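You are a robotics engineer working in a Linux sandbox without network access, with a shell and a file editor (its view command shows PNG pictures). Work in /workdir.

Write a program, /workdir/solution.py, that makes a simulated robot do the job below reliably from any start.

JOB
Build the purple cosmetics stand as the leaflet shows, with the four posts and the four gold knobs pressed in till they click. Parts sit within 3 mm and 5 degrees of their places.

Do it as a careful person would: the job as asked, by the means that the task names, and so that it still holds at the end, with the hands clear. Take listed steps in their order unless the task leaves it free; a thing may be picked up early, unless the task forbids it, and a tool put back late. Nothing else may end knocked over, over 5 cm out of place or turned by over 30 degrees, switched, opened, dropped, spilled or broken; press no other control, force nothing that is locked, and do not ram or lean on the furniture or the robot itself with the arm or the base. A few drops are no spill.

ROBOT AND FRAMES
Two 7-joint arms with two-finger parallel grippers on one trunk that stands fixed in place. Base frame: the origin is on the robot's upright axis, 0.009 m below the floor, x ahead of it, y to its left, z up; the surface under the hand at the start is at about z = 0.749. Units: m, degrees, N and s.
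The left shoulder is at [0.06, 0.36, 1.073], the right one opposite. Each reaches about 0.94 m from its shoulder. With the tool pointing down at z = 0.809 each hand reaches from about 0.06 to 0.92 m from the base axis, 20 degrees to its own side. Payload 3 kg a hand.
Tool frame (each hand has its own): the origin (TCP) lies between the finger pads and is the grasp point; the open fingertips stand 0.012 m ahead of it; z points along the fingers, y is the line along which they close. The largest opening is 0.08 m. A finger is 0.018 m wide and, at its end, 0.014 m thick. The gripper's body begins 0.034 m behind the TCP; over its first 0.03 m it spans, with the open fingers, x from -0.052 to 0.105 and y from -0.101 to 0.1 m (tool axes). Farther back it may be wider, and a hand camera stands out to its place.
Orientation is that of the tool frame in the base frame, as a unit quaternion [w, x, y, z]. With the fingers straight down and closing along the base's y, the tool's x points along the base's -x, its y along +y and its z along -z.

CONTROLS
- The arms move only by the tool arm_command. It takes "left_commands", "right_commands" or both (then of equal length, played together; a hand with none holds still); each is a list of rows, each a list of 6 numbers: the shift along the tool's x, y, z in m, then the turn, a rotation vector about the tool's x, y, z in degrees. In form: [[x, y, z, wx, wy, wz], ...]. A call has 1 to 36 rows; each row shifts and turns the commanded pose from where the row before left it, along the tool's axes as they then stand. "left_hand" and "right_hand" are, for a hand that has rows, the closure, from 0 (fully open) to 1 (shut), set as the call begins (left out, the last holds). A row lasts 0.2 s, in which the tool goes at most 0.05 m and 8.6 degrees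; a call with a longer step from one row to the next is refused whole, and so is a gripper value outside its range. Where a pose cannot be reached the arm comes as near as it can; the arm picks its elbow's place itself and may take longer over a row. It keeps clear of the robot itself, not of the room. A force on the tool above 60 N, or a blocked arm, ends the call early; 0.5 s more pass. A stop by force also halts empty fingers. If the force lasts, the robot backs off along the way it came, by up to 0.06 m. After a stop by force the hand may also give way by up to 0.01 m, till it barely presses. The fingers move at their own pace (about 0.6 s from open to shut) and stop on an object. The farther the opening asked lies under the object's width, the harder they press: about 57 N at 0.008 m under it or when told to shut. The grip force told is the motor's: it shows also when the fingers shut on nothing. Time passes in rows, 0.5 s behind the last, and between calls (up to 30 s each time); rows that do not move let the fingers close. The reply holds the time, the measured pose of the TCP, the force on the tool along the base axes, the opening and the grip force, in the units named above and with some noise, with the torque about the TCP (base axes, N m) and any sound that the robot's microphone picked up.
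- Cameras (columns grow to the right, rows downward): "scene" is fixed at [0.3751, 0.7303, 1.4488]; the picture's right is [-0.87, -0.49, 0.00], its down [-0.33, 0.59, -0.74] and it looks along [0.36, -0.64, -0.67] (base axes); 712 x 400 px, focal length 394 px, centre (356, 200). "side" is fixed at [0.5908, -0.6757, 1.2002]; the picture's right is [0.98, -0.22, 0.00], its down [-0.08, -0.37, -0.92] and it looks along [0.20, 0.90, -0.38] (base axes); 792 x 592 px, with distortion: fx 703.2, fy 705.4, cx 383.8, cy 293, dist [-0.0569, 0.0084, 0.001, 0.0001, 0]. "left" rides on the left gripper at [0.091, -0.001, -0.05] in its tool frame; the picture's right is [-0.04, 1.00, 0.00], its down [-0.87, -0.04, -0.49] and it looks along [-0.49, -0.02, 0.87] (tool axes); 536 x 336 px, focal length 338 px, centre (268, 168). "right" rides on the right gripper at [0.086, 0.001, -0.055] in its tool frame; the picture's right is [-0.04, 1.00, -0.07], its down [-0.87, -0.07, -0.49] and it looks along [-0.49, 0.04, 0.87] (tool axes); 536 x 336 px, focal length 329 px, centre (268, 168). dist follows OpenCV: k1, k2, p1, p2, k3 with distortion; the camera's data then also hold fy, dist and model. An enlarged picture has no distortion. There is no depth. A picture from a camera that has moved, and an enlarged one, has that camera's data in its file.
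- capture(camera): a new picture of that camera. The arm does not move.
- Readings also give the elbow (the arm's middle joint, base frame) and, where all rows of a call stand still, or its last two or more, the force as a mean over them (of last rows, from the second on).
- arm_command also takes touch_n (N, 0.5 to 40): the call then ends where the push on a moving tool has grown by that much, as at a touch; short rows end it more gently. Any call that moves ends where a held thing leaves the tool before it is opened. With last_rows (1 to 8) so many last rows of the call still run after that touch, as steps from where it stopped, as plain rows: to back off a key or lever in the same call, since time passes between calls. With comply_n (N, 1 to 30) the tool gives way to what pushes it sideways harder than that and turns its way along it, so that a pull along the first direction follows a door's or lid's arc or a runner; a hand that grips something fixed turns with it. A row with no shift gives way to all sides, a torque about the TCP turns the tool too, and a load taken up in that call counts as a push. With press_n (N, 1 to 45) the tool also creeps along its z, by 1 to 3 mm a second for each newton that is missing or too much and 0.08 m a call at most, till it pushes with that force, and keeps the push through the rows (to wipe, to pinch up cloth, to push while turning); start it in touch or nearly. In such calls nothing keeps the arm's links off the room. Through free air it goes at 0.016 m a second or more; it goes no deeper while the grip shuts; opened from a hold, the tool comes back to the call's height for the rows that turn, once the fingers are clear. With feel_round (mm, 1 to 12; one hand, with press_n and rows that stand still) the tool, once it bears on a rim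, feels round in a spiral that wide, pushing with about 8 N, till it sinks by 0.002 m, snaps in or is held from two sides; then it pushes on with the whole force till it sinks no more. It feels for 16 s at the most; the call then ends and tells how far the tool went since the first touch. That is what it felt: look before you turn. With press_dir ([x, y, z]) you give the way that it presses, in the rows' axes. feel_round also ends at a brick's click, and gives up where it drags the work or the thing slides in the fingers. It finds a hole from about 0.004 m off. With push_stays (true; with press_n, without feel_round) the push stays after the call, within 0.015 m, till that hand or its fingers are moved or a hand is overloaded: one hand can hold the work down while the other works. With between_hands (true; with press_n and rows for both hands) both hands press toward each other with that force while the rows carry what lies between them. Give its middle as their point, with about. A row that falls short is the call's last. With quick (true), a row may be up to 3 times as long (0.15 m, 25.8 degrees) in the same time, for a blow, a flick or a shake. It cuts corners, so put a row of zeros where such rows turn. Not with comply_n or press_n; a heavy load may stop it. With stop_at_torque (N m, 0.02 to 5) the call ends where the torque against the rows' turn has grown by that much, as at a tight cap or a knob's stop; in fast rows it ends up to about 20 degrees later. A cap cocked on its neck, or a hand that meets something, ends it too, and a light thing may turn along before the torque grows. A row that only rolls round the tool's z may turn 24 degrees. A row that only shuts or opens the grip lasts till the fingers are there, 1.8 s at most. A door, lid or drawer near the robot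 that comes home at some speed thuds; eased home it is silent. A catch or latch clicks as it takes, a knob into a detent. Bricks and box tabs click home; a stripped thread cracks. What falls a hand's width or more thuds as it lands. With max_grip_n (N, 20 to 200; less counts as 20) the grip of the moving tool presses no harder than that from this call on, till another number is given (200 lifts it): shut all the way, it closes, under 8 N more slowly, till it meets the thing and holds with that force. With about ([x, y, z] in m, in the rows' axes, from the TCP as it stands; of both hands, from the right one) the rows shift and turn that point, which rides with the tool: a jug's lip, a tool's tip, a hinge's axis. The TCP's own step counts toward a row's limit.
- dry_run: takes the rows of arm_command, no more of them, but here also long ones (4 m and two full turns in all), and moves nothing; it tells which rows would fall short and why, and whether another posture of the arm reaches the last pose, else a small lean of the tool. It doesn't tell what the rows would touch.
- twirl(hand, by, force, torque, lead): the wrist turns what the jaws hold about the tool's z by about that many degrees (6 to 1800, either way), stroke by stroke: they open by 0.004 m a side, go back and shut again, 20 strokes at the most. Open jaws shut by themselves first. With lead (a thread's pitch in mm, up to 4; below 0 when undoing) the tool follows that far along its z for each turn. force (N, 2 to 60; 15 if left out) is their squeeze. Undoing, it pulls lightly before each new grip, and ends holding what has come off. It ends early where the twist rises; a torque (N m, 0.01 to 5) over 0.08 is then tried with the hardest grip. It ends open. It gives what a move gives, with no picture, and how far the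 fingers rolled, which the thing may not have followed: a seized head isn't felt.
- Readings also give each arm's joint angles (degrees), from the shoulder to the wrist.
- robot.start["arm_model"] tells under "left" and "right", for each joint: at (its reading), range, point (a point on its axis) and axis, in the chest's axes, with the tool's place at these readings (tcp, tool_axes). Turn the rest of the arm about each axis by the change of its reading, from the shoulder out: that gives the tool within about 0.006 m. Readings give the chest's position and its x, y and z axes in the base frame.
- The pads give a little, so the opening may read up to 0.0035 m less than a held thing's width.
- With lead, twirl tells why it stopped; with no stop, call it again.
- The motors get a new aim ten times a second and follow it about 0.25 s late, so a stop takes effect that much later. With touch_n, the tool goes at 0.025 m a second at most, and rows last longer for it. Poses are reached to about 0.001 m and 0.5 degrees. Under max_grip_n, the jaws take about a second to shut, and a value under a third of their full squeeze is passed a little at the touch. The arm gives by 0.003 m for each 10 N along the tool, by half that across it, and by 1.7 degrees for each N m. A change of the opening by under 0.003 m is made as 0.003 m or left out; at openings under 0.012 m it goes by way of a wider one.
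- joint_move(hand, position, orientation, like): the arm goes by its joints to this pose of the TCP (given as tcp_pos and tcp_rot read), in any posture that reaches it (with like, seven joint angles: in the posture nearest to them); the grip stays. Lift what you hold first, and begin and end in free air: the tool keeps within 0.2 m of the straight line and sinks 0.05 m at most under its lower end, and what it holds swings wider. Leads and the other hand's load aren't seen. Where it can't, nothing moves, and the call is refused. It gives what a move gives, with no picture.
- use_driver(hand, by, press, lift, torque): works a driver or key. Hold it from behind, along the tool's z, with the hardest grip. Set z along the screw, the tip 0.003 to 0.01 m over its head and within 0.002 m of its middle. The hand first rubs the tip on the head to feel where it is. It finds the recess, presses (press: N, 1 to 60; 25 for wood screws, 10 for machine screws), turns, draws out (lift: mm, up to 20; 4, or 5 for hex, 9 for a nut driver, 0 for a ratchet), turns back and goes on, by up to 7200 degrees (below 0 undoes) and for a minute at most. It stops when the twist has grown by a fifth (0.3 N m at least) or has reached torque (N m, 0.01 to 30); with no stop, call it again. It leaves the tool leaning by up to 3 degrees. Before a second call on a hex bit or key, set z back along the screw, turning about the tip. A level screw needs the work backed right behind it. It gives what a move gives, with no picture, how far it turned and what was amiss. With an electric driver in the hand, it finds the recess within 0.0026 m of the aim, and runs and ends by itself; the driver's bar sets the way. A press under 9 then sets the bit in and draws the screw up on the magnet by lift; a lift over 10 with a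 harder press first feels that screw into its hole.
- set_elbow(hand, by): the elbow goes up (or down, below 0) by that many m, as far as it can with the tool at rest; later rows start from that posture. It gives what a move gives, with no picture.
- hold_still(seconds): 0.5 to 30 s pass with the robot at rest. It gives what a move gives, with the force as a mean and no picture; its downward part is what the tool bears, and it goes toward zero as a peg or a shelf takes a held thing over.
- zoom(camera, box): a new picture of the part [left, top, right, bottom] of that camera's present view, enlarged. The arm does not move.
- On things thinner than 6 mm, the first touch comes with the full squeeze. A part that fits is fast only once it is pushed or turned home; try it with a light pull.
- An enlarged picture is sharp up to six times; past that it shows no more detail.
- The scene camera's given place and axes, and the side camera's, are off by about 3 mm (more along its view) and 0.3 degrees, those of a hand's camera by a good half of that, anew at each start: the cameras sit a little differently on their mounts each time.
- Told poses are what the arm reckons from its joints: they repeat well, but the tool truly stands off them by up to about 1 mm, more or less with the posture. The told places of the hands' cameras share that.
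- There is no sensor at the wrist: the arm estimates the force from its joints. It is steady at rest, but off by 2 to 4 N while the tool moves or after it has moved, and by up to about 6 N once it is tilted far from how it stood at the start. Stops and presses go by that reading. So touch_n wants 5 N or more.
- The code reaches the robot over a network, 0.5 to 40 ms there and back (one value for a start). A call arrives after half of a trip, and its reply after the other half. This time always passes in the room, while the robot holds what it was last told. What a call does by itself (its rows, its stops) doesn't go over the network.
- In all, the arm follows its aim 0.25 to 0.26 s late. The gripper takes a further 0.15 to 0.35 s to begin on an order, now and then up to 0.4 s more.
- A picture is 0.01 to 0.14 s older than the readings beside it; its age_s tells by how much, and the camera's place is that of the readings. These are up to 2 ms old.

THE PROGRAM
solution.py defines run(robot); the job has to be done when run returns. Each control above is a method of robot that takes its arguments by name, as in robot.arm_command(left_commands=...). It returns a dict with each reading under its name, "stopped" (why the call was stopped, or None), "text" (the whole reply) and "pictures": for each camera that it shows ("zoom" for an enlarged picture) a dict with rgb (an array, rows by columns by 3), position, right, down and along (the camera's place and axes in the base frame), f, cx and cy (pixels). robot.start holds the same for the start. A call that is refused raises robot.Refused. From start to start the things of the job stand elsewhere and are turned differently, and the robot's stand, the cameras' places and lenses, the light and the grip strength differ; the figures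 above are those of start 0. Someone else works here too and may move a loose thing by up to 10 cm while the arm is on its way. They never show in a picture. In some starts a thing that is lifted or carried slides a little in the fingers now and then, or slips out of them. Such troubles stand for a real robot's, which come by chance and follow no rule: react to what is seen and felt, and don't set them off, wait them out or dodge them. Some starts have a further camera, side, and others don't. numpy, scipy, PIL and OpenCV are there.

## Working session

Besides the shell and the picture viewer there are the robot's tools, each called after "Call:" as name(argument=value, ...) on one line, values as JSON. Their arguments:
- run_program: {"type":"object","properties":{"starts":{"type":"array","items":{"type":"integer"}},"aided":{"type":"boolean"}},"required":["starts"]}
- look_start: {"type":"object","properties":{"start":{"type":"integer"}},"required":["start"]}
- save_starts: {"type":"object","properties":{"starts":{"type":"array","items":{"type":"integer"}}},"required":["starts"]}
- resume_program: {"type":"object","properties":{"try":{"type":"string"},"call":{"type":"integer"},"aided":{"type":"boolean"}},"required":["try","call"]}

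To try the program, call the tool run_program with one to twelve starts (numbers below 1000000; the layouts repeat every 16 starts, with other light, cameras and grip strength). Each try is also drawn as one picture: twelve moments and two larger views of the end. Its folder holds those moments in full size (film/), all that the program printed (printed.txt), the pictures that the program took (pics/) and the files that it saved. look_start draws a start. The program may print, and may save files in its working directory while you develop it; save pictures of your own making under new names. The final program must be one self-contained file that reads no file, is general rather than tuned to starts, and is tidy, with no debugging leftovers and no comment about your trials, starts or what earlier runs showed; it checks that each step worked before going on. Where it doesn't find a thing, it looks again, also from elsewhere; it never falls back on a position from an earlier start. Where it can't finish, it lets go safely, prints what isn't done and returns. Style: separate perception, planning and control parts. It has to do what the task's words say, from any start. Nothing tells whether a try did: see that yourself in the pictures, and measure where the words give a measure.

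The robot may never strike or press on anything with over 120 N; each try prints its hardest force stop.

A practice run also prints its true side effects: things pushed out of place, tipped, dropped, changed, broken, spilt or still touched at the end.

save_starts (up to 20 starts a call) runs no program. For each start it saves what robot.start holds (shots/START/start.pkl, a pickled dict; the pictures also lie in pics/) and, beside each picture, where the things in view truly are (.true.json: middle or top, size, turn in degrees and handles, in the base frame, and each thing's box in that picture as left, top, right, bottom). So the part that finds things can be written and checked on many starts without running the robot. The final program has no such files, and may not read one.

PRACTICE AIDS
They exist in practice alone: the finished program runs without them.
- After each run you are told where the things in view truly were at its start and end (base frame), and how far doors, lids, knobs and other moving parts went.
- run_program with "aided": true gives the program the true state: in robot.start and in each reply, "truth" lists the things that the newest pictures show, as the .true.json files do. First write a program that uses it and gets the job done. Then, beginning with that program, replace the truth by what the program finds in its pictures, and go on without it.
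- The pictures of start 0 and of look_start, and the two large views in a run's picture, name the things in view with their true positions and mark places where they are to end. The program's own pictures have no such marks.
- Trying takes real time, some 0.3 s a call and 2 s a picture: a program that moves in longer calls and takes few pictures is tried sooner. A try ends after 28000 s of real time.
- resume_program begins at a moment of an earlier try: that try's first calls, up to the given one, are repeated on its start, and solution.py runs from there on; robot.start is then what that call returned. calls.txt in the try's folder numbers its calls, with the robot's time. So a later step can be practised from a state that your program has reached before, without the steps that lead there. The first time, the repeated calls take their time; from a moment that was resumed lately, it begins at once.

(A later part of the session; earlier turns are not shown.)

```bash
cd /workdir; cat src/f_control.py; cat dev/mk.sh; cat dev/traytest.py; cat dev/res.py
```

```text
# ======================================================================================================
# Control
# ======================================================================================================

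FULL_OPENING = 0.08
STILL = [0.0] * 6
TOUCH_N = 9


class Setback(Exception):
    """A step did not go as planned."""


class Link:
    """Calls the robot, keeps its newest readings and counts the clicks heard; a pop is a click undone."""

    def __init__(self, robot):
        self.robot, self.readings, self.clicks = robot, dict(robot.start), 0

    def call(self, name, **arguments):
        try:
            reply = getattr(self.robot, name)(**arguments)
        except self.robot.Refused as refusal:
            raise Setback(f"{name} was refused: {refusal}") from None
        self.readings.update(reply)
        heard = str(reply.get("heard"))
        self.clicks += heard.count("snap") + heard.count("click") - heard.count("pop")
        return reply


def camera_pose(picture):
    pose = shift(picture["position"])
    pose[:3, :3] = Rotation.from_matrix(np.transpose([picture[k] for k in ("right", "down", "along")])).as_matrix()
    return pose


class Arm:
    """One arm with its gripper and its camera."""

    def __init__(self, link, side):
        self.link, self.side = link, side
        chest = shift(link.readings["chest position"])
        chest[:3, :3] = np.transpose(link.readings["chest axes"])
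        self.kinematics = Kinematics(link.readings["arm_model"][side], chest, self.pose)
        self.mount_error, self.cast = np.eye(4), View.cast
        self.lens = self.view_from(link.call("capture", camera=side)["pictures"][side])
        self.told_mount = inverse(self.pose) @ self.lens.pose
        self.load = None        # the body held, in the tool frame

    def reading(self, name):
        return np.array(self.link.readings[f"{self.side}_{name}"])

    @property
    def pose(self):
        pose = shift(self.reading("tcp_pos"))
        pose[:3, :3] = Rotation.from_quat(np.roll(self.reading("tcp_rot"), -1)).as_matrix()
        return pose

    @property
    def opening(self):
        return float(self.reading("gripper_width"))

    @property
    def mount(self):
        return self.told_mount @ self.mount_error

    @property
    def envelope(self):
        return self.kinematics.envelope(self.pose[None])[0]

    # -- pictures

    def view_from(self, picture):
        return View(self.side, picture["rgb"], camera_pose(picture) @ self.mount_error, picture["f"],
                    np.array([picture["cx"], picture["cy"]]) - 0.5, cast=self.cast)

    def sight(self, pose):
        """What the camera would cover with the tool at this pose."""
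        return replace(self.lens, pose=pose @ self.mount, screens=[fingers(pose, self.opening)])

    def picture(self, focus=None):
        """A new view: all that the camera covers, or enlarged to the focus points."""
        sight = self.sight(self.pose)
        if focus is None:
            picture = self.link.call("capture", camera=self.side)["pictures"][self.side]
        else:
            size = np.array(sight.rgb.shape[1::-1])
            pixels = np.clip(sight.project(focus), 0, size)
            half = size / 2 * np.clip(np.max(np.ptp(pixels, axis=0) / size), 1 / 6, 1)
            middle = np.clip((pixels.min(0) + pixels.max(0)) / 2, half, size - half)
            box = np.rint([middle - half, middle + half]).astype(int).ravel().tolist()
            picture = self.link.call("zoom", camera=self.side, box=box)["pictures"]["zoom"]
        return replace(self.view_from(picture), screens=sight.screens)

    # -- moves

    def command(self, rows, **options):
        """Plays rows. Returns why they were stopped, or None."""
        rows = np.asarray(rows, float).tolist()
        stopped = self.link.call("arm_command", **{f"{self.side}_commands": rows}, **options)["stopped"]
        self.check_load(stopped)
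        return stopped

    def check_load(self, stopped):
        if self.load and (f"({self.side} hand): the held thing left" in str(stopped) or self.opening < 1.5 * MM):
            name, self.load = self.load.shape.name, None
            raise Setback(f"the {name} slipped out of the {self.side} hand")

    def play(self, poses, still=0, **options):
        """Goes through the poses, one to a row. Returns why it stopped short, or None."""
        steps = inverse(np.concatenate([[self.pose], poses[:-1]])) @ poses
        rows = np.hstack([origin(steps), np.degrees(rotvec(steps))]).tolist() + [STILL] * still
        for first in range(0, len(rows), 36):
            stopped = self.command(rows[first:first + 36], **options)
            if stopped:
                return stopped
        return None

    def follow(self, *legs, pace=0.03, **options):
        """Goes along legs of ways (see tool_pose), easing into and out of each. pace: metres to a row."""
        ways = []
        for leg in map(np.array, legs):
            steps = np.diff(leg, axis=0)
            rows = np.cumsum([0, *np.maximum(norm(steps[:, :3]) / pace,
                                             (norm(steps[:, 3:6]) + np.abs(steps[:, 6])) / (5.5 * DEG))])
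            share = np.linspace(0, 1, int(rows[-1]) + 3)[1:]
            done = rows[-1] * share ** 2 * (3 - 2 * share)
            ways.append(np.column_stack([np.interp(done, rows, column) for column in leg.T]))
        return self.play(tool_pose(np.concatenate(ways)), **options)

    def glide(self, goal, **options):
        return self.follow(self.kinematics.way(np.array([self.pose, goal])), **options)

    def off(self, goal):
        return pose_gap(self.pose, goal)

    def settle(self, goal, within=0.7 * MM):
        for _ in range(3):
            if within < self.off(goal) < 0.012:
                self.play(goal[None], still=1)
        if self.off(goal) > max(4 * MM, within):
            raise Setback(f"the {self.side} hand did not get where it was sent")

    def take_posture(self, joints):
        self.link.call("joint_move", hand=self.side, position=self.reading("tcp_pos").tolist(),
                       orientation=self.reading("tcp_rot").tolist(), like=np.degrees(joints).tolist())

    def open_to(self, opening):
        self.load = None
        for _ in range(3):
            self.command([STILL], **{f"{self.side}_hand": float(np.clip(1 - opening / FULL_OPENING, 0, 1))})
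            if abs(self.opening - opening) < 0.0035:
                return
        raise Setback(f"the {self.side} hand's fingers do not go where they are sent")

    def grip(self):
        """Shuts gently, then firmly."""
        for force, rows in ((20, 1), (200, 3)):
            self.command([STILL] * rows, max_grip_n=force, **{f"{self.side}_hand": 1.0})

    def force(self):
        """The mean force on the tool at rest."""
        self.command([STILL] * 2)
        return self.reading("mean force")

    # -- moves into touch

    def height_over(self, pose):
        return origin(self.pose)[2] - origin(pose)[2]

    def lower(self, goal):
        """Goes straight down to the goal, or till something is touched. Returns the height that is left."""
        self.settle(shift(self.height_over(goal) * Z) @ goal)
        if self.height_over(goal) > 0.07 and not self.glide(shift(0.045 * Z) @ goal, pace=0.01, touch_n=TOUCH_N):
            self.settle(shift(0.045 * Z) @ goal)
        self.glide(goal, pace=0.003, touch_n=TOUCH_N)
        return self.height_over(goal)

    def feel_for_hole(self):
        down = (self.pose[:3, :3].T @ -Z).tolist()
        self.command([STILL] * 3, press_n=10, press_dir=down, feel_round=5)

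    def press(self, unloaded, limit, floor):
        """Pushes straight down, ever harder, till a click, the force limit or the floor height; then lets up.

        The arm gives under the load, so each step also takes back how far the tool has strayed.
        """
        start, clicks = self.pose, self.link.clicks
        commanded, push = start, 0
        for _ in range(30):
            if self.link.clicks > clicks or push > limit or origin(self.pose)[2] < floor:
                break
            aim = shift((self.height_over(start) - (0.003 if push < limit - 8 else 0.002)) * Z) @ start
            commanded = commanded @ inverse(self.pose) @ aim
            if self.play(aim[None], still=2):
                commanded = self.pose
                break
            push = (self.reading("mean force") - unloaded)[2]
        self.glide(self.pose @ inverse(commanded) @ self.pose, pace=0.01)
#!/bin/bash
cd /workdir; (cat src/*.py; if [ -n "$1" ]; then echo "DROPS = $1"; fi; cat dev/rec.py) > solution.py; python dev/lint.py && cd /tmp && python /workdir/solution.py && wc -l /workdir/src/*.py | tail -1; date
def setup(b, trials, seed):
    g = np.random.default_rng(seed); left = [trials]; deliver = b.deliver; globals()['PATIENCE'] = 22 * trials
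    def dropping(arm):
        if b.transfer.goal.seat is None or not left[0]: return deliver(arm)
        left[0] -= 1; tray = b.scene.seat(TOP_SEAT)
        for _ in range(200):
            p = tray.at(np.array([g.choice([-76, -18, 18, 76]), g.choice([-38, 38]), 45]) * MM)
            pose = turn(heading(g.uniform(0, 7)), g.uniform(30, 45) * DEG) @ turn(Z, g.uniform(0, 7)) @ DOWN
            pose = shift(p - arm.load.moved(pose).centre) @ pose
            if arm.load.moved(pose).tilt > 35 * DEG and pose_costs(arm.kinematics, pose[None], 0.04, terrain_of(b.scene), arm.load)[0] < 2: break
        b.descend(arm, pose); print('TEST DROP', (tray.local(p) * 1000).round(), _N[0])
        arm.command([STILL] * 3, **{arm.side + '_hand': 0.5}); arm.load = None; b.in_doubt = True
        for a in b.arms: a.kinematics.shunned.clear()
    b.deliver = dropping
    attempt = b.attempt; fails = [0]
    def counting(action, *a):
        ok = attempt(action, *a); fails[0] += not ok
        if fails[0] > 7: raise SystemExit
        return ok
    b.attempt = counting
# res.py run event_no_of_a_plan_transfer ["python code"]: makes solution.py resumable at that event's call
import sys,pickle
d=pickle.load(open(f'/workdir/runs/{sys.argv[1]}/events.pkl','rb')); name,a,k=d['events'][int(sys.argv[2])]
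assert name.startswith('plan_'); casts={}
for n,x,_ in d['events']:
    if n=='find_stand':
        for v in x[0]: casts[v[1]]=v[7]
if len(a[1])<7:
    from ev import Run
    a[1]=(*a[1],('Body',('Shape','leaflet',0),Run(sys.argv[1]).leaflet().pose,1.0))
blob=pickle.dumps(dict(start=d['start'],arms=a[0],scene=a[1],casts=casts,code=sys.argv[3] if len(sys.argv)>3 else ''))
open('/workdir/solution.py','a').write('RESUME = %r\n'%blob)
```

```bash
cd /workdir; cat src/e_plan.py
```

```text
# ======================================================================================================
# Planning: viewpoints, grasps and places
# ======================================================================================================

def thinned(points, count):
    return points[np.random.default_rng(0).permutation(len(points))[:count]]


def widened(points):
    return (thinned(points, 300)[:, None] + grid(*[[-0.014, 0.014]] * 3)).reshape(-1, 3)


def viewpoints(arm, aims, distances, subjects, earlier, terrain, other_arm):
    """Tool poses, best first, from which the camera sees most of the subjects, and not as the earlier views did.

    subjects: pairs of points and of the bodies that may hide them.
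    """
    poses = [arm.pose]
    for azimuth, slope in product(np.arange(0, 360, 20) * DEG, np.array([34, 48, 62]) * DEG):
        camera = turn(Z, azimuth) @ turn(Y, slope - np.pi / 2) @ DOWN @ turn(Z, np.pi / 2)
        past_fingers = turn(X, -7 * DEG) @ inverse(arm.mount)
        poses += [shift(aim) @ camera @ shift(-distance * Z) @ past_fingers for aim in aims for distance in distances]
    poses = np.array(poses)
    travel = np.abs(arm.kinematics.way(poses) - arm.kinematics.way(arm.pose)) @ np.repeat([0.15, 0.02], [3, 4])
    cost = 0.2 * arm.kinematics.strain(poses, spare=15 * DEG) + travel + 0.05
    cost[gap_between(arm.kinematics.envelope(poses), other_arm) < 2 * ARM_MARGIN] = np.inf
    cost[lift_needed(arm.kinematics, shift(-0.01 * Z) @ poses, arm.opening, arm.load, terrain) > 0] = np.inf
    cost[0], options = 0, []
    seen_before = [[(unit(view.eye - points), view.shows(points, hiding)) for view in earlier]
                   for points, hiding in subjects]
    for k in np.flatnonzero(np.isfinite(cost)):
        sight, gains = arm.sight(poses[k]), []
        for (points, hiding), before in zip(subjects, seen_before):
            worth = sight.shows(points, hiding) * ramp(norm(points - sight.eye), 2.2 * max(distances), min(distances))
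            for ray, shown in before:
                worth = worth * np.where(shown, 0.1 + 0.7 * ramp(norm(unit(sight.eye - points) - ray), 0, 0.9), 1)
            gains.append(worth.mean())
        options.append((cost[k] - np.mean(np.log(np.add(gains, 0.005))), k))
    return [poses[k] for _, k in sorted(options)]


def hides_seat(arm):
    """Whether the hand's camera looks so steeply down on a held post or knob that it can't see what is under it."""
    return arm.load.shape.round and unit(arm.load.moved(arm.pose).centre - arm.sight(arm.pose).eye)[2] < -0.94


@dataclass
class Hold:
    """A way to hold a part: the tool's pose in the part's frame, up to a turn about the part's axis."""
    pose: np.ndarray
    width: float
    opening: float
    cost: float


def side_holds(scale, width, first, last, heights, cost):
    """(Pose, width, cost) of the grips that have enough of a round stretch of a part (given in mm) in the pads."""
    axis = np.arange(first + 0.25, last, 0.5)[:, None] * Z * MM * scale
    half_width, _, _, back, tip = np.array(FINGER[0]) * MM
    for height, pitch, off in product(heights, range(-165, 181, 15), (0, 3, 6, 8.5)):
        pose = shift(np.array([off * np.sign(pitch), 0, height]) * MM) @ turn(Y, pitch * DEG) @ DOWN
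        x, _, z = apply(inverse(pose), axis).T
        length = 0.5 * np.sum((np.abs(x) < half_width) & (z > back) & (z < tip))
        if length > 6 and (pitch or not off):
            slant = 0.3 * min(abs(pitch) / 45, 1.2) ** 2
            yield pose, width * MM * scale, cost + slant + 0.06 * off + 0.1 * max(0, 11 - length)


def end_holds(scale):
    """(Pose, width, cost) of the grips on the two ends of a knob."""
    for side, (x, z) in product((1, -1), [(0, 4), (3, 6), (-3, 6), (6, 9), (-6, 9)]):
        pose = shift(KNOB.middle * scale) @ turn(X, side * np.pi / 2) @ shift(np.array([x, 0, -z]) * MM)
        yield pose, 2 * KNOB.middle[2] * scale, 1.1 + (x / 8) ** 2


def wall_holds(scale):
    """(Pose, width, cost) of the grips on a shelf's divider and its walls; the nearer its middle, the better."""
    places = [(0, 0, 90), (0, 28, 90), (0, -28, 90), *product((24, -24), (56, -56), [0]), (94, 0, 90), (-94, 0, 90)]
    for (x, y, yaw), pitch in product(places, span(45, 7.5)):
        place = np.array([x * scale, y * scale, 23]) * MM
        pose = shift(place) @ turn(Z, yaw * DEG) @ turn(Y, pitch * DEG) @ DOWN
        yield pose, 0.004 * scale, abs(pitch) / 200 + np.hypot(x, y) / 50


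@lru_cache(maxsize=None)
def holds(shape, scale):
    """All holds, plainest first."""
    if shape is POST:
        grips = [*side_holds(scale, 11, 106, 146, [106 * scale + 18.5, 106 * scale + 21], 0),
                 *side_holds(scale, 18, 16, 106, [66 * scale], 0.6),
                 *side_holds(scale, 18, 16, 106, np.array([24, 45, 83, 98]) * scale, 1.2)]
    elif shape is KNOB:
        grips = [*side_holds(scale, 22, 0, 16, [16, 18, 13, 10, 7, 3], 0), *end_holds(scale)]
    else:
        grips = wall_holds(scale)
    result = [Hold(pose, width, width + 2 * gap * MM, cost + 0.1 * (8 - gap))
              for (pose, width, cost), gap in product(grips, (8, 3.5))]
    return sorted((hold for hold in result if hand(hold.pose, hold.opening).distance(shape.skin * scale).min() > MM),
                  key=lambda hold: hold.cost)


def same_poses(shape, poses):
    """The poses with all the turns about the shape's axis that leave it alike."""
    turns = turn(Z, np.arange(0, 360, 7.5 if shape.round else 180) * DEG)
    return (np.reshape(poses, (-1, 1, 4, 4)) @ turns).reshape(-1, 4, 4)


def pose_costs(kinematics, poses, opening, terrain, load=None):
    """For each tool pose, how steep, cramped and far it is; inf where the arm can't be there and rise from there."""
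    def cramped(body, margin, penalty):
        return lambda some: np.where(terrain.headroom(apply(some, body.skin), margin * MM) < 1.5 * MM, penalty, 0)

    def awkward(some):
        twist = kinematics.way(some)[:, 6] - kinematics.easy_yaw(origin(some))
        failures = sum(ramp(pose_gap(some, pose), 0.07, 0.02) for pose in kinematics.shunned)
        return kinematics.strain(some) + 0.04 * twist ** 2 + np.interp(failures, [0, 1, 2.2], [0, 0.5, 3], right=np.inf)

    def hemmed_in(some):
        low = np.interp(limb_room(kinematics, some, terrain), [0, 0.03], [1, 0], left=np.inf)
        return low + 0.2 * rising_strain(kinematics, some, opening, load, terrain)

    def crossed(some):
        return np.where(gap_between(kinematics.envelope(some), kinematics.other_parked) < 2 * ARM_MARGIN, np.inf, 0)

    tips, whole = fingers(AT_TOOL, opening), hand(AT_TOOL, opening)
    cost = np.where(lean_of(poses) < 63 * DEG, 0.3 * (lean_of(poses) / (45 * DEG)) ** 2, np.inf)
    for judge in (cramped(tips, 2, np.inf), cramped(whole, 2, np.inf), awkward, hemmed_in, crossed,
                  cramped(whole, 4, 1.0), cramped(whole, 8, 0.4), cramped(whole, 14, 0.15)):
        able = np.isfinite(cost)
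        if able.any():
            cost[able] += judge(poses[able])
    return cost


def as_held(part, hold):
    return replace(part, pose=inverse(hold.pose))


def placings(arm, load, hold, goals, terrain):
    """For each goal, the least cost of having the load (a body in the tool frame) there, and the tool's pose then."""
    poses = same_poses(load.shape, [goal.pose for goal in goals]) @ inverse(load.pose)
    costs = pose_costs(arm.kinematics, poses, hold.opening, terrain, load)
    able, shut = np.flatnonzero(np.isfinite(costs)), fingers(AT_TOOL, hold.width)
    costs[able[terrain.headroom(apply(poses[able], shut.skin), 2 * MM) < -2 * MM]] = np.inf
    costs = costs.reshape(len(goals), -1)
    best = poses.reshape(len(goals), -1, 4, 4)[range(len(goals)), costs.argmin(1)]
    return costs.min(1) + [goal.cost for goal in goals], best


def best_placing(arm, load, hold, goals, terrain):
    """(Cost, tool pose, goal) for the best of the goals."""
    costs, poses = placings(arm, load, hold, goals, terrain)
    return costs.min(), poses[costs.argmin()], goals[costs.argmin()]


@dataclass
class Goal:
    """A pose for a part: on a seat of the stand, or else set down."""
    pose: np.ndarray
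    cost: float = 0.0
    seat: int = None


@dataclass
class Transfer:
    """How a part is to be taken so that it can get to its goal."""
    cost: float
    arm: object
    part: Body
    hold: Hold
    grasp: np.ndarray
    goal: Goal


def plan_transfer(arms, scene, part, goals, limit=np.inf):
    """The best transfer of the part to one of the goals that costs less than the limit, or None."""
    terrain, best = terrain_of(scene, part), None
    for hold, arm in product(holds(part.shape, part.scale) if goals else (), arms):
        if hold.cost < limit and norm(part.centre - arm.kinematics.shoulder) < 1.02:
            cost, grasp, _ = best_placing(arm, as_held(part, hold), hold, [Goal(part.pose)], terrain)
            if hold.cost + cost < limit:
                more, _, goal = best_placing(arm, as_held(part, hold), hold, goals, terrain)
                if hold.cost + cost + more < limit:
                    best = Transfer(hold.cost + cost + more, arm, part, hold, grasp, goal)
                    limit = best.cost - 0.1
    return best


def seat_goals(scene):
    return [Goal(scene.seat(n).pose, seat=n) for n in scene.due() if n not in scene.seated]


def distances_from(cells):
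    return ndimage.distance_transform_edt(~cells) * Terrain.CELL


def crowding(terrain, floor, radius=0.0):
    """A map of how hemmed in a part on this floor is: by anything close to it, and by tall things farther off."""
    low, tall = [distances_from(terrain.height > floor + height) - radius for height in (0.004, 0.07)]
    return ramp(low, 0.05, 0) + 2 * ramp(tall, 0.12, 0)


def overreach(arms):
    """Per arm, a map of how far places are out of its easy reach."""
    return np.array([np.maximum(norm((Terrain.places() - arm.kinematics.shoulder)[..., :2]) - 0.72, 0) for arm in arms])


def free_places(arms, scene, part, terrain):
    """Some roomy places on the board or at its ends for the part, as near to it and to the arms as may be."""
    board, places, far = scene.board, Terrain.places(), overreach(arms)
    floor, radius = ground(board, places), norm(part.shape.skin[:, :2]).max() * part.scale
    beyond = np.any(np.abs(board.local(places)[..., :2]) > BOARD.boxes[0, :2, 1] + (0.18 * part.shape.round, 0), -1)
    inside = distances_from(beyond | (np.abs(inset(board, places)) < Terrain.CELL))
    cost = crowding(terrain, floor, radius) + ramp(inside - radius, 0.04, 0) + 5 * far.min(0) + 2 * far.max(0)
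    cost += 2 * norm((places - part.centre)[..., :2])
    cost[np.minimum(inside, distances_from(terrain.height > floor + 2 * MM)) < 0.6 * radius + 0.01] = np.inf
    chosen = []
    while len(chosen) < 12 and np.isfinite(cost.min()):
        cell = np.unravel_index(cost.argmin(), cost.shape)
        chosen.append((cost[cell], places[cell] + floor[cell] * Z))
        cost[norm(places - places[cell]) < 0.07] = np.inf
    return chosen


RESTING_TILTS = {POST: (0, 90), KNOB: (0, 90), BOTTOM: (0,), TOP: (0,)}


def resting_goals(arms, scene, part, keep_free=()):
    """Free poses for the part to rest in: best upright, else lying."""
    terrain, goals = terrain_of(scene, part).with_bodies(keep_free), []
    for (cost, place), tilt in product(free_places(arms, scene, part, terrain), RESTING_TILTS[part.shape]):
        for yaw in [0] if part.shape.round and not tilt else range(0, 360, 30):
            lying = replace(part, pose=turn(Z, yaw * DEG) @ turn(Y, tilt * DEG))
            lowest = lying.at(part.shape.surface(1.3 * MM))[:, 2].min()
            lying = lying.moved(shift(place - lying.centre * (1, 1, 0) - lowest * Z))
            if terrain.headroom(lying.skin, 0.008) > -MM:
                goals.append(Goal(lying.pose, cost + tilt / 90))
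    return goals


def plan_relay(arms, scene, part, goals):
    """A transfer that sets the part down where it can go on to the goals from, or at least lies more upright."""
    if not plan_transfer(arms, scene, part, [Goal(part.pose)]):
        return None
    terrain, stops = terrain_of(scene, part), resting_goals(arms, scene, part)
    onward = [8 if replace(part, pose=stop.pose).tilt < part.tilt - 15 * DEG else np.inf for stop in stops]
    for hold, arm in product([hold for hold in holds(part.shape, part.scale) if stops and hold.cost < 1.3], arms):
        load = as_held(part, hold)
        cost = hold.cost + best_placing(arm, load, hold, goals, terrain)[0]
        if cost < 3:
            onward = np.minimum(onward, cost + placings(arm, load, hold, stops, terrain)[0])
    stops = [Goal(stop.pose, stop.cost + more) for stop, more in zip(stops, onward) if np.isfinite(more)]
    return plan_transfer(arms, scene, part, stops)


@dataclass
class Drag:
    """A level move of the hand that slides a thing along: gripped, pushed, or with the fingertips on its top."""
    cost: float
    arm: object
    opening: float
    start: np.ndarray
    move: np.ndarray
    part: Body = None       # the thing, unless it is the stand


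FORK, SHUT = 0.012, 0.0     # the openings with which the fingertips push, and bear on a top
DRAG_SHARES = np.linspace(0.1, 1, 10)[:, None]


def free_moves(points, lengths, board, terrain):
    """The level moves of these lengths in which a thing with these points meets nothing and keeps to the ground."""
    ways = heading(bearing(board.pose[:3, 0]) + np.arange(0, 360, 15) * DEG)
    moves = np.concatenate([length * ways for length in lengths])
    rooms = np.array([terrain.headroom(points + (DRAG_SHARES * move)[:, None], 0) for move in moves])
    return moves[np.all((rooms > -0.003) & (rooms < 0.006), 1)]


def helpful_moves(moves, hardship):
    """(Cost, move) for the moves that lessen the hardship, which is a function of the move."""
    gains = hardship(0 * Z) - np.array([hardship(move) + 2 * norm(move) for move in moves])
    return [(-5 * gain, move) for gain, move in zip(gains, moves) if gain > 0.03]


def cheapest_drags(options, shares, terrain, count):
    """The best few of one hand's drags, with the cost of its being at these shares of the way added."""
    if not options:
        return []
    poses = np.concatenate([shift(shares * drag.move) @ drag.start for drag in options])
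    costs = pose_costs(options[0].arm.kinematics, poses, options[0].opening, terrain).reshape(len(options), -1).max(1)
    options = [replace(drag, cost=drag.cost + cost / 4) for drag, cost in zip(options, costs) if np.isfinite(cost)]
    return sorted(options, key=lambda drag: drag.cost)[:count]


def drags(arms, poses, opening, costs, moves, before, after):
    """Each arm's best drag by one of the moves from one of the tool poses. before, after: the terrains."""
    for arm in arms if moves else ():
        first = costs + pose_costs(arm.kinematics, poses, opening, before)
        options = [Drag(cost + first[k] / 2, arm, opening, poses[k], move)
                   for k in np.argsort(first)[:30] if np.isfinite(first[k]) for cost, move in moves]
        yield from cheapest_drags(cheapest_drags(options, DRAG_SHARES[-1:], after, 20), DRAG_SHARES, after, 1)


def pinches(part):
    """(Tool poses, opening, costs) with a knob, however it lies, or the thick of a lying post between the pads."""
    if part.shape is KNOB:
        yaws, sideways, lengthways = range(0, 360, 10), span(6, 3), [0]
    else:
        yaws, sideways, lengthways = bearing(part.axis) / DEG + np.array([0, 180]), [0], range(-50, 26, 15)
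    yaw, pitch, x, z, along = grid(yaws, span(60, 7.5), sideways, [3, 6, 9], lengthways).T
    centred = shift(part.centre + np.outer(along * MM, part.axis)) @ turn(Z, yaw * DEG) @ turn(Y, pitch * DEG) @ DOWN
    return centred @ shift(np.column_stack([x, 0 * x, -z]) * MM), 0.035 * part.scale, (x / 8) ** 2 + (z / 10) ** 2


def fingertip_poses(part, off_middle):
    """Tool poses with the tip of the shut fingers on the part's top, and their costs."""
    points = part.at(part.shape.surface(1.3 * MM))
    top = points[points[:, 2] > points[:, 2].max() - 0.4 * MM].mean(0)
    half_width, _, _, _, tip = FINGER[0]
    yaw, pitch, x, y = grid(range(0, 360, 15), span(45, 15), span(4 * off_middle, 4), span(7 * off_middle, 7)).T
    bearing_spots = np.column_stack([np.where(pitch, -half_width * np.sign(pitch), x), y, 0 * y + tip]) * MM
    poses = shift(top) @ turn(Z, yaw * DEG) @ turn(Y, pitch * DEG) @ DOWN @ shift(-bearing_spots)
    return poses, lean_of(poses) + np.hypot(x, y) / 15


def rubs(arms, scene, knob, moves, terrain):
    """Drags with the fingertips on top of a knob. Along a lying knob they are short, as a shelf may come along."""
    poses, costs = fingertip_poses(knob, off_middle=True)
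    moves = [(cost + abs(knob.axis @ unit(move)), move) for cost, move in moves if abs(knob.axis @ unit(move)) < 0.2
             or (norm(move) < 0.03 and inset(scene.board, scene.bottom.skin + move).min() > -0.012)]
    return drags(arms, poses, SHUT, costs + 1.5 + 3 * np.sin(knob.tilt), moves, terrain, terrain)


def pushes(arms, part, points, moves, terrain):
    """Drags with the fingertips behind these points of a part, as low as they can go."""
    yaw, pitch = grid(range(0, 360, 90), span(45, 7.5)).T * DEG
    for cost, move in moves:
        poses, way = turn(Z, bearing(move) + yaw) @ turn(Y, pitch) @ DOWN, unit(move)
        tips = apply(poses, fingers(AT_TOOL, FORK).skin)
        lowest = tips[..., 2].min(1)
        ends = np.where((tips[..., 2] < lowest[:, None] + 0.015)[..., None], tips, np.nan)
        places = points.mean(0) - np.nanmean(ends, 1)
        places += np.outer(np.min(points @ way) - np.nanmax(ends @ way, 1) - places @ way - 0.003, way)
        swept = tips + places[:, None] + np.vstack([0 * Z, DRAG_SHARES * move])[:, None, None]
        places[:, 2] += 0.0025 - terrain.headroom(swept, 2 * MM).min(0)
        costs = np.interp(points[:, 2].max() - lowest - places[:, 2], [0.003, 0.012], [3, 1.5], left=np.inf)
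        costs[part.distance(tips + places[:, None]).min(1) < MM] = np.inf
        yield from drags(arms, shift(places) @ poses, FORK, costs, [(cost, move + 0.003 * way)], terrain, terrain)


def obstruction(arms, part, stand, around):
    """A function of the stand's move: how much it would then keep the arms from the part. stand, around: terrains."""
    poses, opening, costs = pinches(part)
    crowded, reaches = crowding(stand, part.skin[:, 2].min()), []
    for arm in arms:
        cost = costs + pose_costs(arm.kinematics, poses, opening, around)
        for k in thinned(np.flatnonzero(cost < cost.min() + 2), 60):
            forearm = limb_underside(arm.kinematics, poses[k, None])[0] - 0.02 * Z
            reaches.append((cost[k], np.vstack([thinned(hand(poses[k], opening).skin, 1500), forearm])))

    def hardship(move):
        ease = sum(np.exp(-cost) for cost, points in reaches if stand.headroom(points - move, 0.014) > 0)
        return 0.4 * crowded[Terrain.cells(part.skin - move)].mean() - 0.15 * np.log(ease + 0.001)

    return hardship


def stand_drags(arms, scene, part):
    """Drags of the stand, by its upper shelf, out of the way to a part that lies beside it; it may brush that part."""
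    bottom, roofed = scene.bottom, TOP_SEAT in scene.seated
    stand = Terrain(0).with_bodies([bottom, *map(scene.seat, scene.seated)])
    around = terrain_of(scene, part, bottom, *scene.seated)
    core = part.centre + np.outer(span(part.shape.middle[2] - 0.008, 0.005), part.axis)
    moves = [move for move in free_moves(bottom.skin, np.arange(0.02, 0.21, 0.02), scene.board, around)
             if inset(scene.board, bottom.skin + move).min() > -0.004
             and bottom.distance(core - (DRAG_SHARES * move)[:, None]).min() > 0.004]
    moves = helpful_moves(moves, obstruction(arms, part, stand, around))
    poses, widths, costs = map(np.array, zip(*wall_holds(bottom.scale)))
    poses = np.concatenate(same_poses(TOP, (scene.seat(TOP_SEAT) if roofed else bottom).pose)[:, None] @ poses)
    before, after = terrain_of(scene, TOP_SEAT if roofed else bottom), around.with_bodies([part])
    return drags(arms, poses, widths[0] + 0.016, np.tile(costs, 2) + 1, moves, before, after)


def part_drags(arms, scene, part):
    """Drags after which a knob, or an end of a post, lies nearer or more in the open."""
    terrain, skin = terrain_of(scene, part), part.at(part.shape.surface(5 * MM))
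    hardship = crowding(terrain, skin[:, 2].min()) + 900 * overreach(arms).min(0) ** 3
    along = (skin - part.centre) @ part.axis
    for points in [skin] if part.shape is KNOB else [skin[along > 0.045], skin[along < -0.045]]:
        core = points - 0.2 * (points - points.mean(0)) * (1, 1, 0)
        finger_places = points.mean(0) + 0.02 * spokes(0.02, 0.005)
        moves = helpful_moves(free_moves(core, (0.02, 0.04, 0.07), scene.board, terrain),
                              lambda move: hardship[Terrain.cells(finger_places + move)].mean())
        yield from pushes(arms, part, points, moves, terrain)
        if part.shape is KNOB:
            yield from drags(arms, *pinches(part), moves, terrain, terrain)
            yield from rubs(arms, scene, part, moves, terrain)


def plan_drag(arms, scene, part):
    """The best drag, of the part or of the stand, that makes the part easier to take; or None."""
    options = [replace(drag, part=part) for drag in part_drags(arms, scene, part)]
    if part.skin[:, 2].max() < top_of(scene.board) + 0.031:
        options += stand_drags(arms, scene, part)
    return min(options, key=lambda drag: drag.cost, default=None)


def building_sites(arms, scene):
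    """Poses for the bottom shelf, best first: wholly on the board, clear of the loose parts, in reach, and near."""
    bottom, board = scene.bottom, scene.board
    moves = grid(span(0.2, 0.01), span(0.2, 0.01), span(np.pi / 2, 10 * DEG))
    feet = (origin(bottom.pose) + moves) * (1, 1, 0) + top_of(board) * Z
    poses = shift(feet) @ turn(Z, bearing(bottom.pose[:3, 0]) + moves[:, 2])
    sockets = apply(poses, np.column_stack([CORNERS, np.zeros(4)]) * MM * bottom.scale)
    stays = ~moves.any(1) & (bottom.tilt < 1.5 * DEG)
    fits = inset(board, sockets).min(1) > np.where(stays, 0.01, 0.018)
    moves, poses, sockets, stays = moves[fits], poses[fits], sockets[fits], stays[fits]
    cost = np.where(stays, 0, 1.5 + 2 * norm(moves[:, :2]) + 0.15 * np.abs(moves[:, 2]))
    cost += ramp(board.local(sockets)[..., 1].max(1), 0.11, 0.15)
    half_size = BOTTOM.skin.max(0)[:2] * bottom.scale
    for body in scene.bodies(bottom, scene.leaflet):
        outside = np.abs(apply(inverse(poses), thinned(body.skin, 300))[..., :2]) - half_size
        gap = norm(np.maximum(outside, 0)).min(1)
        if body.shape is KNOB:
            cost += 0.5 * ramp(gap, 0.06, 0.035)
        else:
            cost[~stays & (gap < (0.025 if body.shape is POST else 0.01))] = np.inf
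            cost += 0.2 * ramp(gap, 0.05, 0.01)
        if body.shape is not RINGS:
            ends = origin(poses)[:, None] if body.shape is TOP else sockets
            far = [[ramp(norm((points - arm.kinematics.shoulder)[..., :2]), 0.74, 1.0) ** 2
                    for points in (ends, body.centre)] for arm in arms]
            cost += 3 * np.min([there.mean(1) + here for there, here in far], 0)
    return [Goal(poses[k], cost[k]) for k in np.argsort(cost)[:400] if np.isfinite(cost[k])]


def plan_clearing(arms, scene, site):
    """A transfer that takes away a knob which lies on the site or would be hard to take beside the stand, or None."""
    knobs = [body for body in scene.loose if body.shape is KNOB]
    built = replace(scene, bottom=replace(scene.bottom, pose=site), seated=set(range(TOP_SEAT + 1)), loose=knobs)
    seats = [Goal(built.seat(n).pose) for n in KNOB_SEATS]
    for knob in knobs:
        gap = built.bottom.distance(knob.centre)
        if gap < 0.02 or (gap < 0.06 and not plan_transfer(arms, built, knob, seats, limit=3)):
            goals = [goal for goal in resting_goals(arms, scene, knob, built.bodies(*knobs))
                     if built.bottom.distance(replace(knob, pose=goal.pose).centre) > 0.07]
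            transfer = plan_transfer(arms, scene, knob, goals)
            if transfer:
                return transfer
    return None


def plan_press(arms, scene, seat):
    """(Arm, tool pose) with the shut fingers' tip on top of the seat's part, or None."""
    poses, plain = fingertip_poses(scene.seat(seat), off_middle=False)
    costs = plain + [pose_costs(arm.kinematics, poses, SHUT, terrain_of(scene, seat)) for arm in arms]
    which, k = np.unravel_index(costs.argmin(), costs.shape)
    return (arms[which], poses[k]) if np.isfinite(costs.min()) else None
```

```bash
cd /workdir; dev/mk.sh && (cd dev; python res.py 045_start6411 132); ls runs | tail -20
```

```text
  2422 total
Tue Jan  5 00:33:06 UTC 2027
044_start4812
044_start4813
044_start4814
044_start4815
045_start6400
045_start6401
045_start6402
045_start6403
045_start6404
045_start6405
045_start6406
045_start6407
045_start6408
045_start6409
045_start6410
045_start6411
046_start6411
047_start6411
048_start6411
049_start6411
```

Call:
resume_program(try="045_start6411", call=550)

```text
start 6411: the program ran to its end; ended at 1417 s after 166 calls; force stops 0; side effects: none; picture: runs/050_start6411/film.png
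truly, at the start (base frame, m): bottom shelf middle [0.784, -0.051, 0.761], turned -135.0 degrees; top shelf middle [0.753, 0.211, 0.761], turned 47.0 degrees; stand post middle [0.759, -0.187, 0.817], turned 77.0 degrees; stand post middle [0.859, -0.195, 0.817], turned -126.0 degrees; stand post middle [0.761, -0.277, 0.817], turned 60.0 degrees; stand post middle [0.854, -0.264, 0.817], turned -64.0 degrees; post knob middle [0.611, -0.233, 0.757], turned -154.0 degrees; post knob middle [0.891, -0.267, 0.757], turned -71.0 degrees; post knob middle [0.628, -0.068, 0.757], turned 153.0 degrees; post knob middle [0.707, -0.352, 0.744], turned 87.0 degrees; stand board middle [0.771, -0.054, 0.745], turned -93.0 degrees; perfume box middle [0.784, -0.642, 0.751], turned -116.0 degrees
truly, at the end (base frame, m): bottom shelf middle [0.699, 0.069, 0.761], turned 91.0 degrees; top shelf middle [0.699, 0.07, 0.879], turned 91.0 degrees; stand post middle [0.755, -0.021, 0.833], turned 74.0 degrees; stand post middle [0.646, -0.023, 0.833], turned -49.0 degrees; stand post middle [0.644, 0.16, 0.833], turned 87.0 degrees; stand post middle [0.752, 0.161, 0.833], turned -48.0 degrees; post knob middle [0.755, -0.021, 0.907], turned 147.0 degrees; post knob middle [0.646, -0.023, 0.907], turned -130.0 degrees; post knob middle [0.667, 0.14, 0.878], turned -96.0 degrees; post knob middle [0.644, 0.16, 0.907], turned 76.0 degrees
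The stand is built.
```

```bash
cd /workdir; cat runs/050_start6411/printed.txt | head -50; cat dev/lg.sh; W=220 dev/lg.sh 050_start6411 0 1000 '.' | cut -c1-220 | head -230
```

```text
The stand is built.
#!/bin/bash
# lg.sh run from to [grep-pattern]
d=$(ls -d /workdir/runs/* | grep -E "(/$1|start$1)$" | tail -1)
awk -v a=${2:-0} -v b=${3:-9999} '{ if ($1 ~ /^[0-9]+$/) n=$1; if (n>=a && n<=b) print }' $d/log.txt | grep -E "${4:-.}" | sed -E 's/ \([0-9.]+s\)//; s/ -> True//; s/, /,/g; s/  +/ /g; s/\.0\b//g; s/ t0 a0//g; s/right/R/g; s/left/L/g; s/\{.[RL] hand out of reach[^}]*\}/OOR/' | cut -c1-${W:-200}
 2 1107.9 #0 plan_transfer knob@[655.1,19.7,877.8] t89.6 a-10.8 -> None
 2 1107.9 #2 plan_transfer knob@[655.1,19.7,877.8] t89.6 a-10.8 -> None
 2 1107.9 #1 plan_relay knob@[655.1,19.7,877.8] t89.6 a-10.8 -> None
 2 1107.9 #3 plan_drag knob@[655.1,19.7,877.8] t89.6 a-10.8 -> Drag(R op0 P[656.1,17.7,902.2] l15 y150 by [13,-15,0])
 2 1107.9 drag Drag(R op0 P[656.1,17.7,902.2] l15 y150 by [13,-15,0])
 5 1122.8 travel L P[480,560.1,1123.2] l0 y-0
 6 1128.2 travel R P[642.6,25.4,960.2] l15 y150
 6 1128.2 travel R P[642.6,25.4,960.2] l15 y150
 7 1128.2 #4 track knob@[655.1,19.7,877.8] t89.6 a-10.8 -> Fit(q0.70 n[209] knob@[660.4,24.2,877.8] t89.6 a-14.4)
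 8 1129.8 travel R P[661.3,22.1,902.2] l15 y146.5
 12 1136.9 lower R P[661.3,22.1,902.2] l15 y146.5 -> 0.0003
 13 1138 lower R P[661.3,22.1,898.2] l15 y146.5 -> 0.0033
 15 1141 . arm_command R [0.6722,0.0119,0.9018] F [0.8,-2.9,1.2] w 0 47.6 {'stopped': 'stopped in row 7 (R hand): the force on the tool changed by as muc'}
 16 1142.8 survey 
 18 1152.2 travel R P[577.3,-60.9,1237.8] l4.9 y-1.4
 20 1156.7 travel L P[491.2,160.6,1179] l19.3 y-26.3
 22 1161.5 travel L P[737.8,400,1089.8] l19.3 y-86.3
 25 1169.3 . joint_move R [0.7256,-0.5189,1.0922] F [-0.5,-2.4,2.1] w 0.0802 0 [-18.9,24.7,0.8,82.2,18.8,75.1,-101.9] 
 25 1169.3 travel R P[724.8,-518.6,1087.4] l18.6 y78.6
 26 1169.3 #6 track board@[770.9,-56.5,739.2] t0 a-92.7 -> Fit(q0.77 n[315,264,178,210] board@[772,-56.9,739.2] t0 a-92.7)
 26 1169.3 #7 find_leaflet board@[772,-56.9,739.2] t0 a-92.7 -> leaflet@[969.1,-23.9,736.2] t60.1 a-98.9
 26 1169.3 #5 find_stand -> Scene(bottom shelf@[694.8,-51.8,761.3] t0 a-89.3 seated[0,1,2,3,4,5,6,7] home[0,1,2,3,4,5,6,7]
 )
 26 1169.3 #8 likely_knobs -> [865,-139,757] [666,18,879] [352,-359,759] [872,-176,738]
 26 1169.3 inspect knob@[865.1,-138.7,757.5]
 27 1177.2 travel R P[817,-160.9,978] l4.9 y18.6
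 29 1182.2 travel R P[828.9,-369,983.3] l32.5 y78.4
 30 1182.2 #9 fit_closely knob@[865.1,-138.7,757.5] board@[772,-56.9,739.2] t0 a-92.7 -> Fit(q0.76 n[251,234] knob@[865.5,-137.5,758.9] t0.5 a-178.1)
 30 1182.2 -> knob@[865.6,-137.5,757.5]
 30 1182.2 #10 plan_transfer knob@[865.6,-137.5,757.5] -> None
 30 1182.2 #12 plan_transfer knob@[865.6,-137.5,757.5] -> None
 30 1182.2 #11 plan_relay knob@[865.6,-137.5,757.5] -> None
 30 1182.2 #13 plan_drag knob@[865.6,-137.5,757.5] -> Drag(L op20 P[694.8,-51.8,886.5] l0 y0.7 by [6,120,0])
 30 1182.2 drag Drag(L op20 P[694.8,-51.8,886.5] l0 y0.7 by [6,120,0])
 32 1200.2 travel R P[480,-559.9,1123.2] l0 y-0
 33 1205.7 travel L P[694.8,-51.8,886.5] l0 y0.7
 37 1212 lower L P[694.8,-51.8,886.5] l0 y0.7 -> 0.0009
 38 1214.5 . arm_command L [0.6952,-0.0517,0.8877] F [-0.51,1.26,-0.13] w 0.0038 18.5 
 39 1215.6 . arm_command L [0.6952,-0.0517,0.8877] F [-0.94,1.46,-0.6] w 0.0038 62.2 
 43 1228.2 survey 
 45 1233.9 travel L P[582.7,-63.1,1239.3] l5.3 y-6
 47 1238.4 travel R P[651.9,-493.7,1087.4] l18.6 y58.6
 50 1246.2 . joint_move R [0.372,-0.061,1.0927] F [0.4,-3.1,0.8] w 0.0802 0 [50,-29.8,0.5,151.4,-37.7,44.3,76.8] 
 50 1246.2 travel R P[373.2,-61.3,1090.1] l32.5 y-1.6
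 52 1251.3 travel L P[667.5,371.3,1089.8] l19.3 y-66.3
 53 1251.3 #15 track board@[772,-56.9,739.2] t0 a-92.7 -> Fit(q0.74 n[286,235,265,282] board@[771.6,-56.8,739.2] t0 a-92.7)
 53 1251.3 #16 find_leaflet board@[771.6,-56.8,739.2] t0 a-92.7 -> leaflet@[968.6,-23.2,736.2] t60.2 a-98.9
 53 1251.3 #14 find_stand -> Scene(bottom shelf@[698.5,64.2,761.3] t0 a-89.6 seated[0,1,2,3,4,5,6,7] home[0,1,2,3,4,5,6,7]
 )
 53 1251.3 #17 likely_knobs -> [864,-139,757] [667,134,879] [783,73,874]
 53 1251.3 inspect knob@[864.4,-139.1,757.5]
 54 1259.2 travel R P[811.6,-143.5,978] l4.9 y-1.4
 56 1265 travel R P[828.2,-369.3,983.3] l32.5 y78.4
 57 1265 #18 fit_closely knob@[864.4,-139.1,757.5] board@[771.6,-56.8,739.2] t0 a-92.7 -> Fit(q0.77 n[274,234] knob@[865.2,-137.5,758.8] t0.4 a165.7)
 57 1265 -> knob@[865.3,-137.5,757.5]
 57 1265 #19 plan_transfer knob@[865.3,-137.5,757.5] -> Transfer(c0.97 R knob@[865.3,-137.5,757.5] hold[0,0,18] pitch30 op37 grasp P[865.3,-137.5,763.9] l30 y157.5 goal [645,-27,894] seat 8)
 57 1265 fetch Transfer(c0.97 R knob@[865.3,-137.5,757.5] hold[0,0,18] pitch30 op37 grasp P[865.3,-137.5,763.9] l30 y157.5 goal [645,-27,894] seat 8)
 59 1276.1 travel R P[837.6,-126,815.9] l30 y157.5
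 60 1276.1 #20 track knob@[865.3,-137.5,757.5] -> Fit(q0.91 n[268] knob@[863.4,-136.2,757.5] t0 a-2)
 61 1278 travel R P[863.4,-136.2,763.9] l30 y157.5
 69 1289.1 lower R P[863.4,-136.2,763.9] l30 y157.5 -> -0.0004
 70 1291.3 . arm_command R [0.8641,-0.1366,0.7636] F [-0.09,-1.54,3.39] w 0.0205 18.2 
 71 1292.4 . arm_command R [0.8641,-0.1365,0.7636] F [-0.12,-1.55,3.4] w 0.0198 58.7 
 72 1293.8 deliver R
 73 1299.7 travel R P[645.4,-26.5,912.3] l30 y82.9
 73 1299.7 line_up R
 75 1303 travel L P[479.1,259.2,1207.8] l33.3 y-67.1
 77 1305.6 travel L P[585.9,300.3,1207.8] l33.3 y-87.1
 79 1308.3 travel L P[479.1,259.2,1207.8] l33.3 y-67.1
 80 1308.3 #21 track top shelf@[698.5,64.2,878.9] t0 a-89.6 -> Fit(q0.80 n[196,148,139] top shelf@[697.3,65.8,879.7] t0 a-89.5)
 80 1308.3 #22 fit_in_hand knob@[645.2,-26.5,948.1] t0.4 a45.3 P[645.4,-26.5,954.6] l30.3 y83.5 -> Fit(q0.78 n[85,22,6] knob@[644.6,-28.5,948.2] t0.6 a-61.9)
 84 1313.8 lower R P[645,-22.9,936.1] l30.8 y83.3 -> -0.0007
 87 1315.6 travel L P[478,260.6,1198.3] l33.3 y-67.1
 89 1317.3 travel L P[478,260.6,1198.3] l33.3 y-67.1
 90 1317.3 #23 track top shelf@[697.3,65.8,878.9] t0 a-89.5 -> Fit(q0.82 n[193,166] top shelf@[697.3,66.3,879.4] t0 a-89.4)
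 90 1317.3 #24 fit_in_hand knob@[644.4,-25.4,929] t0.3 a-1.9 P[645.1,-23.4,935.6] l30.8 y83.4 -> Fit(q0.79 n[86,23] knob@[645,-24.9,928.8] t0.4 a-21.2)
 90 1317.3 -> P[644.5,-23,913.2] l30.9 y83.2
 90 1317.3 insert R P[644.5,-23,913.2] l30.9 y83.2 8
 95 1323.9 lower R P[644.5,-23,913.2] l30.9 y83.2 -> 0.0011
 95 1323.9 press R 12 0.9112
 96 1325 . arm_command R [0.6451,-0.0234,0.9142] F [-3.09,-1.75,12.17] w 0.0198 59 
 97 1326.1 . arm_command R [0.6455,-0.0231,0.9141] F [-3.7,-2.95,16.03] w 0.0198 58.8 
 98 1327.1 . arm_command R [0.6455,-0.0233,0.9143] F [-1.3,-0.4,5.9] w 0.0198 59.2 
 100 1330.2 check_seat R 8
 102 1330.2 #25 track top shelf@[697.3,66.3,878.9] t0 a-89.4 -> Fit(q0.81 n[171,120] top shelf@[697.5,66.6,879.4] t0 a-89.1)
 102 1330.2 #26 refine Fit(q0.83 n[291,160] knob@[645.6,-25,906.7] t0.6 a-122.8) off [ 0.3 -0.4 0.4] scale 0.9639
 102 1330.2 press_home 8
 104 1334.8 travel R P[645.2,-24.5,959.5] l0 y75
 108 1340.4 lower R P[645.2,-24.5,929.5] l0 y75 -> 0.0011
 108 1340.4 press R 50 0.9245
 109 1341.5 . arm_command R [0.6453,-0.024,0.9305] F [-2.31,-3.18,8.28] w 0 47.6 
 110 1342.6 . arm_command R [0.6457,-0.024,0.9304] F [-3.57,-1.57,13.06] w 0 47.5 
 111 1343.8 . arm_command R [0.6455,-0.024,0.9303] F [-3.19,-2.55,19] w 0 47.1 
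 112 1344.9 . arm_command R [0.6458,-0.0236,0.9304] F [-3.76,-2.93,23.52] w 0 47.6 
 113 1346 . arm_command R [0.6453,-0.0239,0.9295] F [-3.05,-2.12,29.06] w 0 48.1 {'heard': 'snap'}
 114 1347.2 . arm_command R [0.6451,-0.0242,0.9297] F [2.5,-0.9,5.6] w 0 47.7 
 115 1348.3 check_seat R 8
 117 1352.3 travel L P[668.4,124.8,1063.7] l33.3 y-107.1
 118 1352.3 #27 track top shelf@[697.5,66.6,878.9] t0 a-89.1 -> Fit(q0.66 n[93,99] top shelf@[697.5,67.6,879.1] t0 a-89.1)
 118 1352.3 #28 refine Fit(q0.69 n[206,166] knob@[644.7,-24.7,906.9] t1.2 a-117.1) off [-0.4 -1.1 0.8] scale 0.9639
 118 1352.3 press_home 8
 120 1354.9 travel R P[645,-23.5,959.5] l0 y75
 125 1361.6 lower R P[645,-23.5,929.5] l0 y75 -> 0.0009
 125 1361.6 press R 50 0.9245
 126 1362.7 . arm_command R [0.6449,-0.0235,0.9297] F [-1.88,-1.7,6.58] w 0 47.5 
 127 1363.8 . arm_command R [0.6451,-0.0233,0.9296] F [-2.05,-2.49,11.54] w 0 47.6 
 128 1365 . arm_command R [0.6451,-0.0233,0.9296] F [-3.11,-3.43,15.37] w 0 47.3 
 129 1366.1 . arm_command R [0.6452,-0.0232,0.9296] F [-0.9,-3.69,22.6] w 0 47 
 130 1367.2 . arm_command R [0.6453,-0.0232,0.9295] F [-3.68,-4.64,26.97] w 0 47.5 
 131 1368.4 . arm_command R [0.645,-0.0232,0.9295] F [-0.61,-4.38,31.73] w 0 46.7 
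 132 1369.5 . arm_command R [0.6453,-0.0232,0.9295] F [-3.5,-5.73,34.71] w 0 47.5 
 133 1370.6 . arm_command R [0.6453,-0.0232,0.9294] F [-2.77,-6.83,40.58] w 0 47.6 
 134 1371.8 . arm_command R [0.6452,-0.0232,0.9294] F [-1.85,-5.67,44.88] w 0 46.8 
 135 1372.9 . arm_command R [0.6453,-0.0231,0.9294] F [-2.49,-6.78,48.2] w 0 47.5 
 136 1374 . arm_command R [0.6452,-0.0231,0.9293] F [-1.13,-7.04,51.13] w 0 47.3 
 137 1375.6 . arm_command R [0.6453,-0.0231,0.9297] F [-0.1,-0.6,4.3] w 0 47.5 
 138 1376.8 check_seat R 8
 140 1376.8 #29 track top shelf@[697.5,67.6,878.9] t0 a-89.1 -> Fit(q0.67 n[93,97] top shelf@[698.3,68.5,879] t0 a-89.1)
 140 1376.8 #30 refine Fit(q0.66 n[207,165] knob@[645.5,-24,907.4] t1.1 a-113.8) off [-0.5 -1.4 1.3] scale 0.9639
 140 1376.8 press_home 8
 142 1379.6 travel R P[645.9,-22.6,959.5] l0 y75
 146 1385.3 lower R P[645.9,-22.6,929.5] l0 y75 -> 0.0007
 146 1385.3 press R 55 0.9245
 147 1386.5 . arm_command R [0.6456,-0.0226,0.9298] F [-1.27,-3.49,7.68] w 0 47.4 
 148 1387.6 . arm_command R [0.6457,-0.0226,0.9297] F [-0.22,-3.64,12.64] w 0 47.5 
 149 1388.8 . arm_command R [0.6457,-0.0226,0.9297] F [-1.6,-3.01,17.76] w 0 47.8 
 150 1389.9 . arm_command R [0.6458,-0.0225,0.9297] F [-1.67,-2.91,22.74] w 0 47.2 
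 151 1391 . arm_command R [0.6461,-0.0227,0.9294] F [-3.6,-3.11,26.71] w 0 47 
 152 1392.2 . arm_command R [0.646,-0.0226,0.9294] F [-2.53,-3.9,31.73] w 0 47.5 
 153 1393.3 . arm_command R [0.6459,-0.0226,0.9294] F [-1.22,-4.05,36.39] w 0 47.4 
 154 1394.4 . arm_command R [0.6459,-0.0225,0.9293] F [-2.23,-5.56,41.54] w 0 47.4 
 155 1395.5 . arm_command R [0.646,-0.0226,0.9293] F [-3.51,-5.2,47.32] w 0 47.1 
 156 1396.7 . arm_command R [0.6459,-0.0225,0.9292] F [-2.53,-5.91,51.87] w 0 47.6 
 157 1397.8 . arm_command R [0.6458,-0.0225,0.9292] F [-0.27,-5.5,53.12] w 0 47 
 158 1399 . arm_command R [0.646,-0.0225,0.9292] F [-2.79,-7.53,57.05] w 0 47.2 
 159 1400.5 . arm_command R [0.6463,-0.0223,0.9296] F [0.4,-2.3,5.6] w 0 47.1 
 160 1401.7 check_seat R 8
 162 1401.7 #31 track top shelf@[698.3,68.5,878.9] t0 a-89.1 -> Fit(q0.69 n[94,100] top shelf@[698.7,68.7,879.2] t0 a-89.1)
 162 1401.7 #32 refine Fit(q0.70 n[206,166] knob@[645.9,-23.7,907] t0.7 a-103.1) off [-0.4 -1.2 0.8] scale 0.9639
 162 1401.7 stand_clear 
 164 1409.8 travel L P[480,560.1,1123.2] l0 y-0
 166 1417.2 . joint_move R [0.4796,-0.5596,1.1241] F [0.6,-1.3,2.2] w 0 47 [-24.4,-16.7,-1,128.9,-0.2,67.4,-25.3] 
 166 1417.2 travel R P[480,-559.9,1123.2] l0 y-0
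 166 1417.2 PRINT The stand is built.
 166 1417.2 cpu 41.380954058
```

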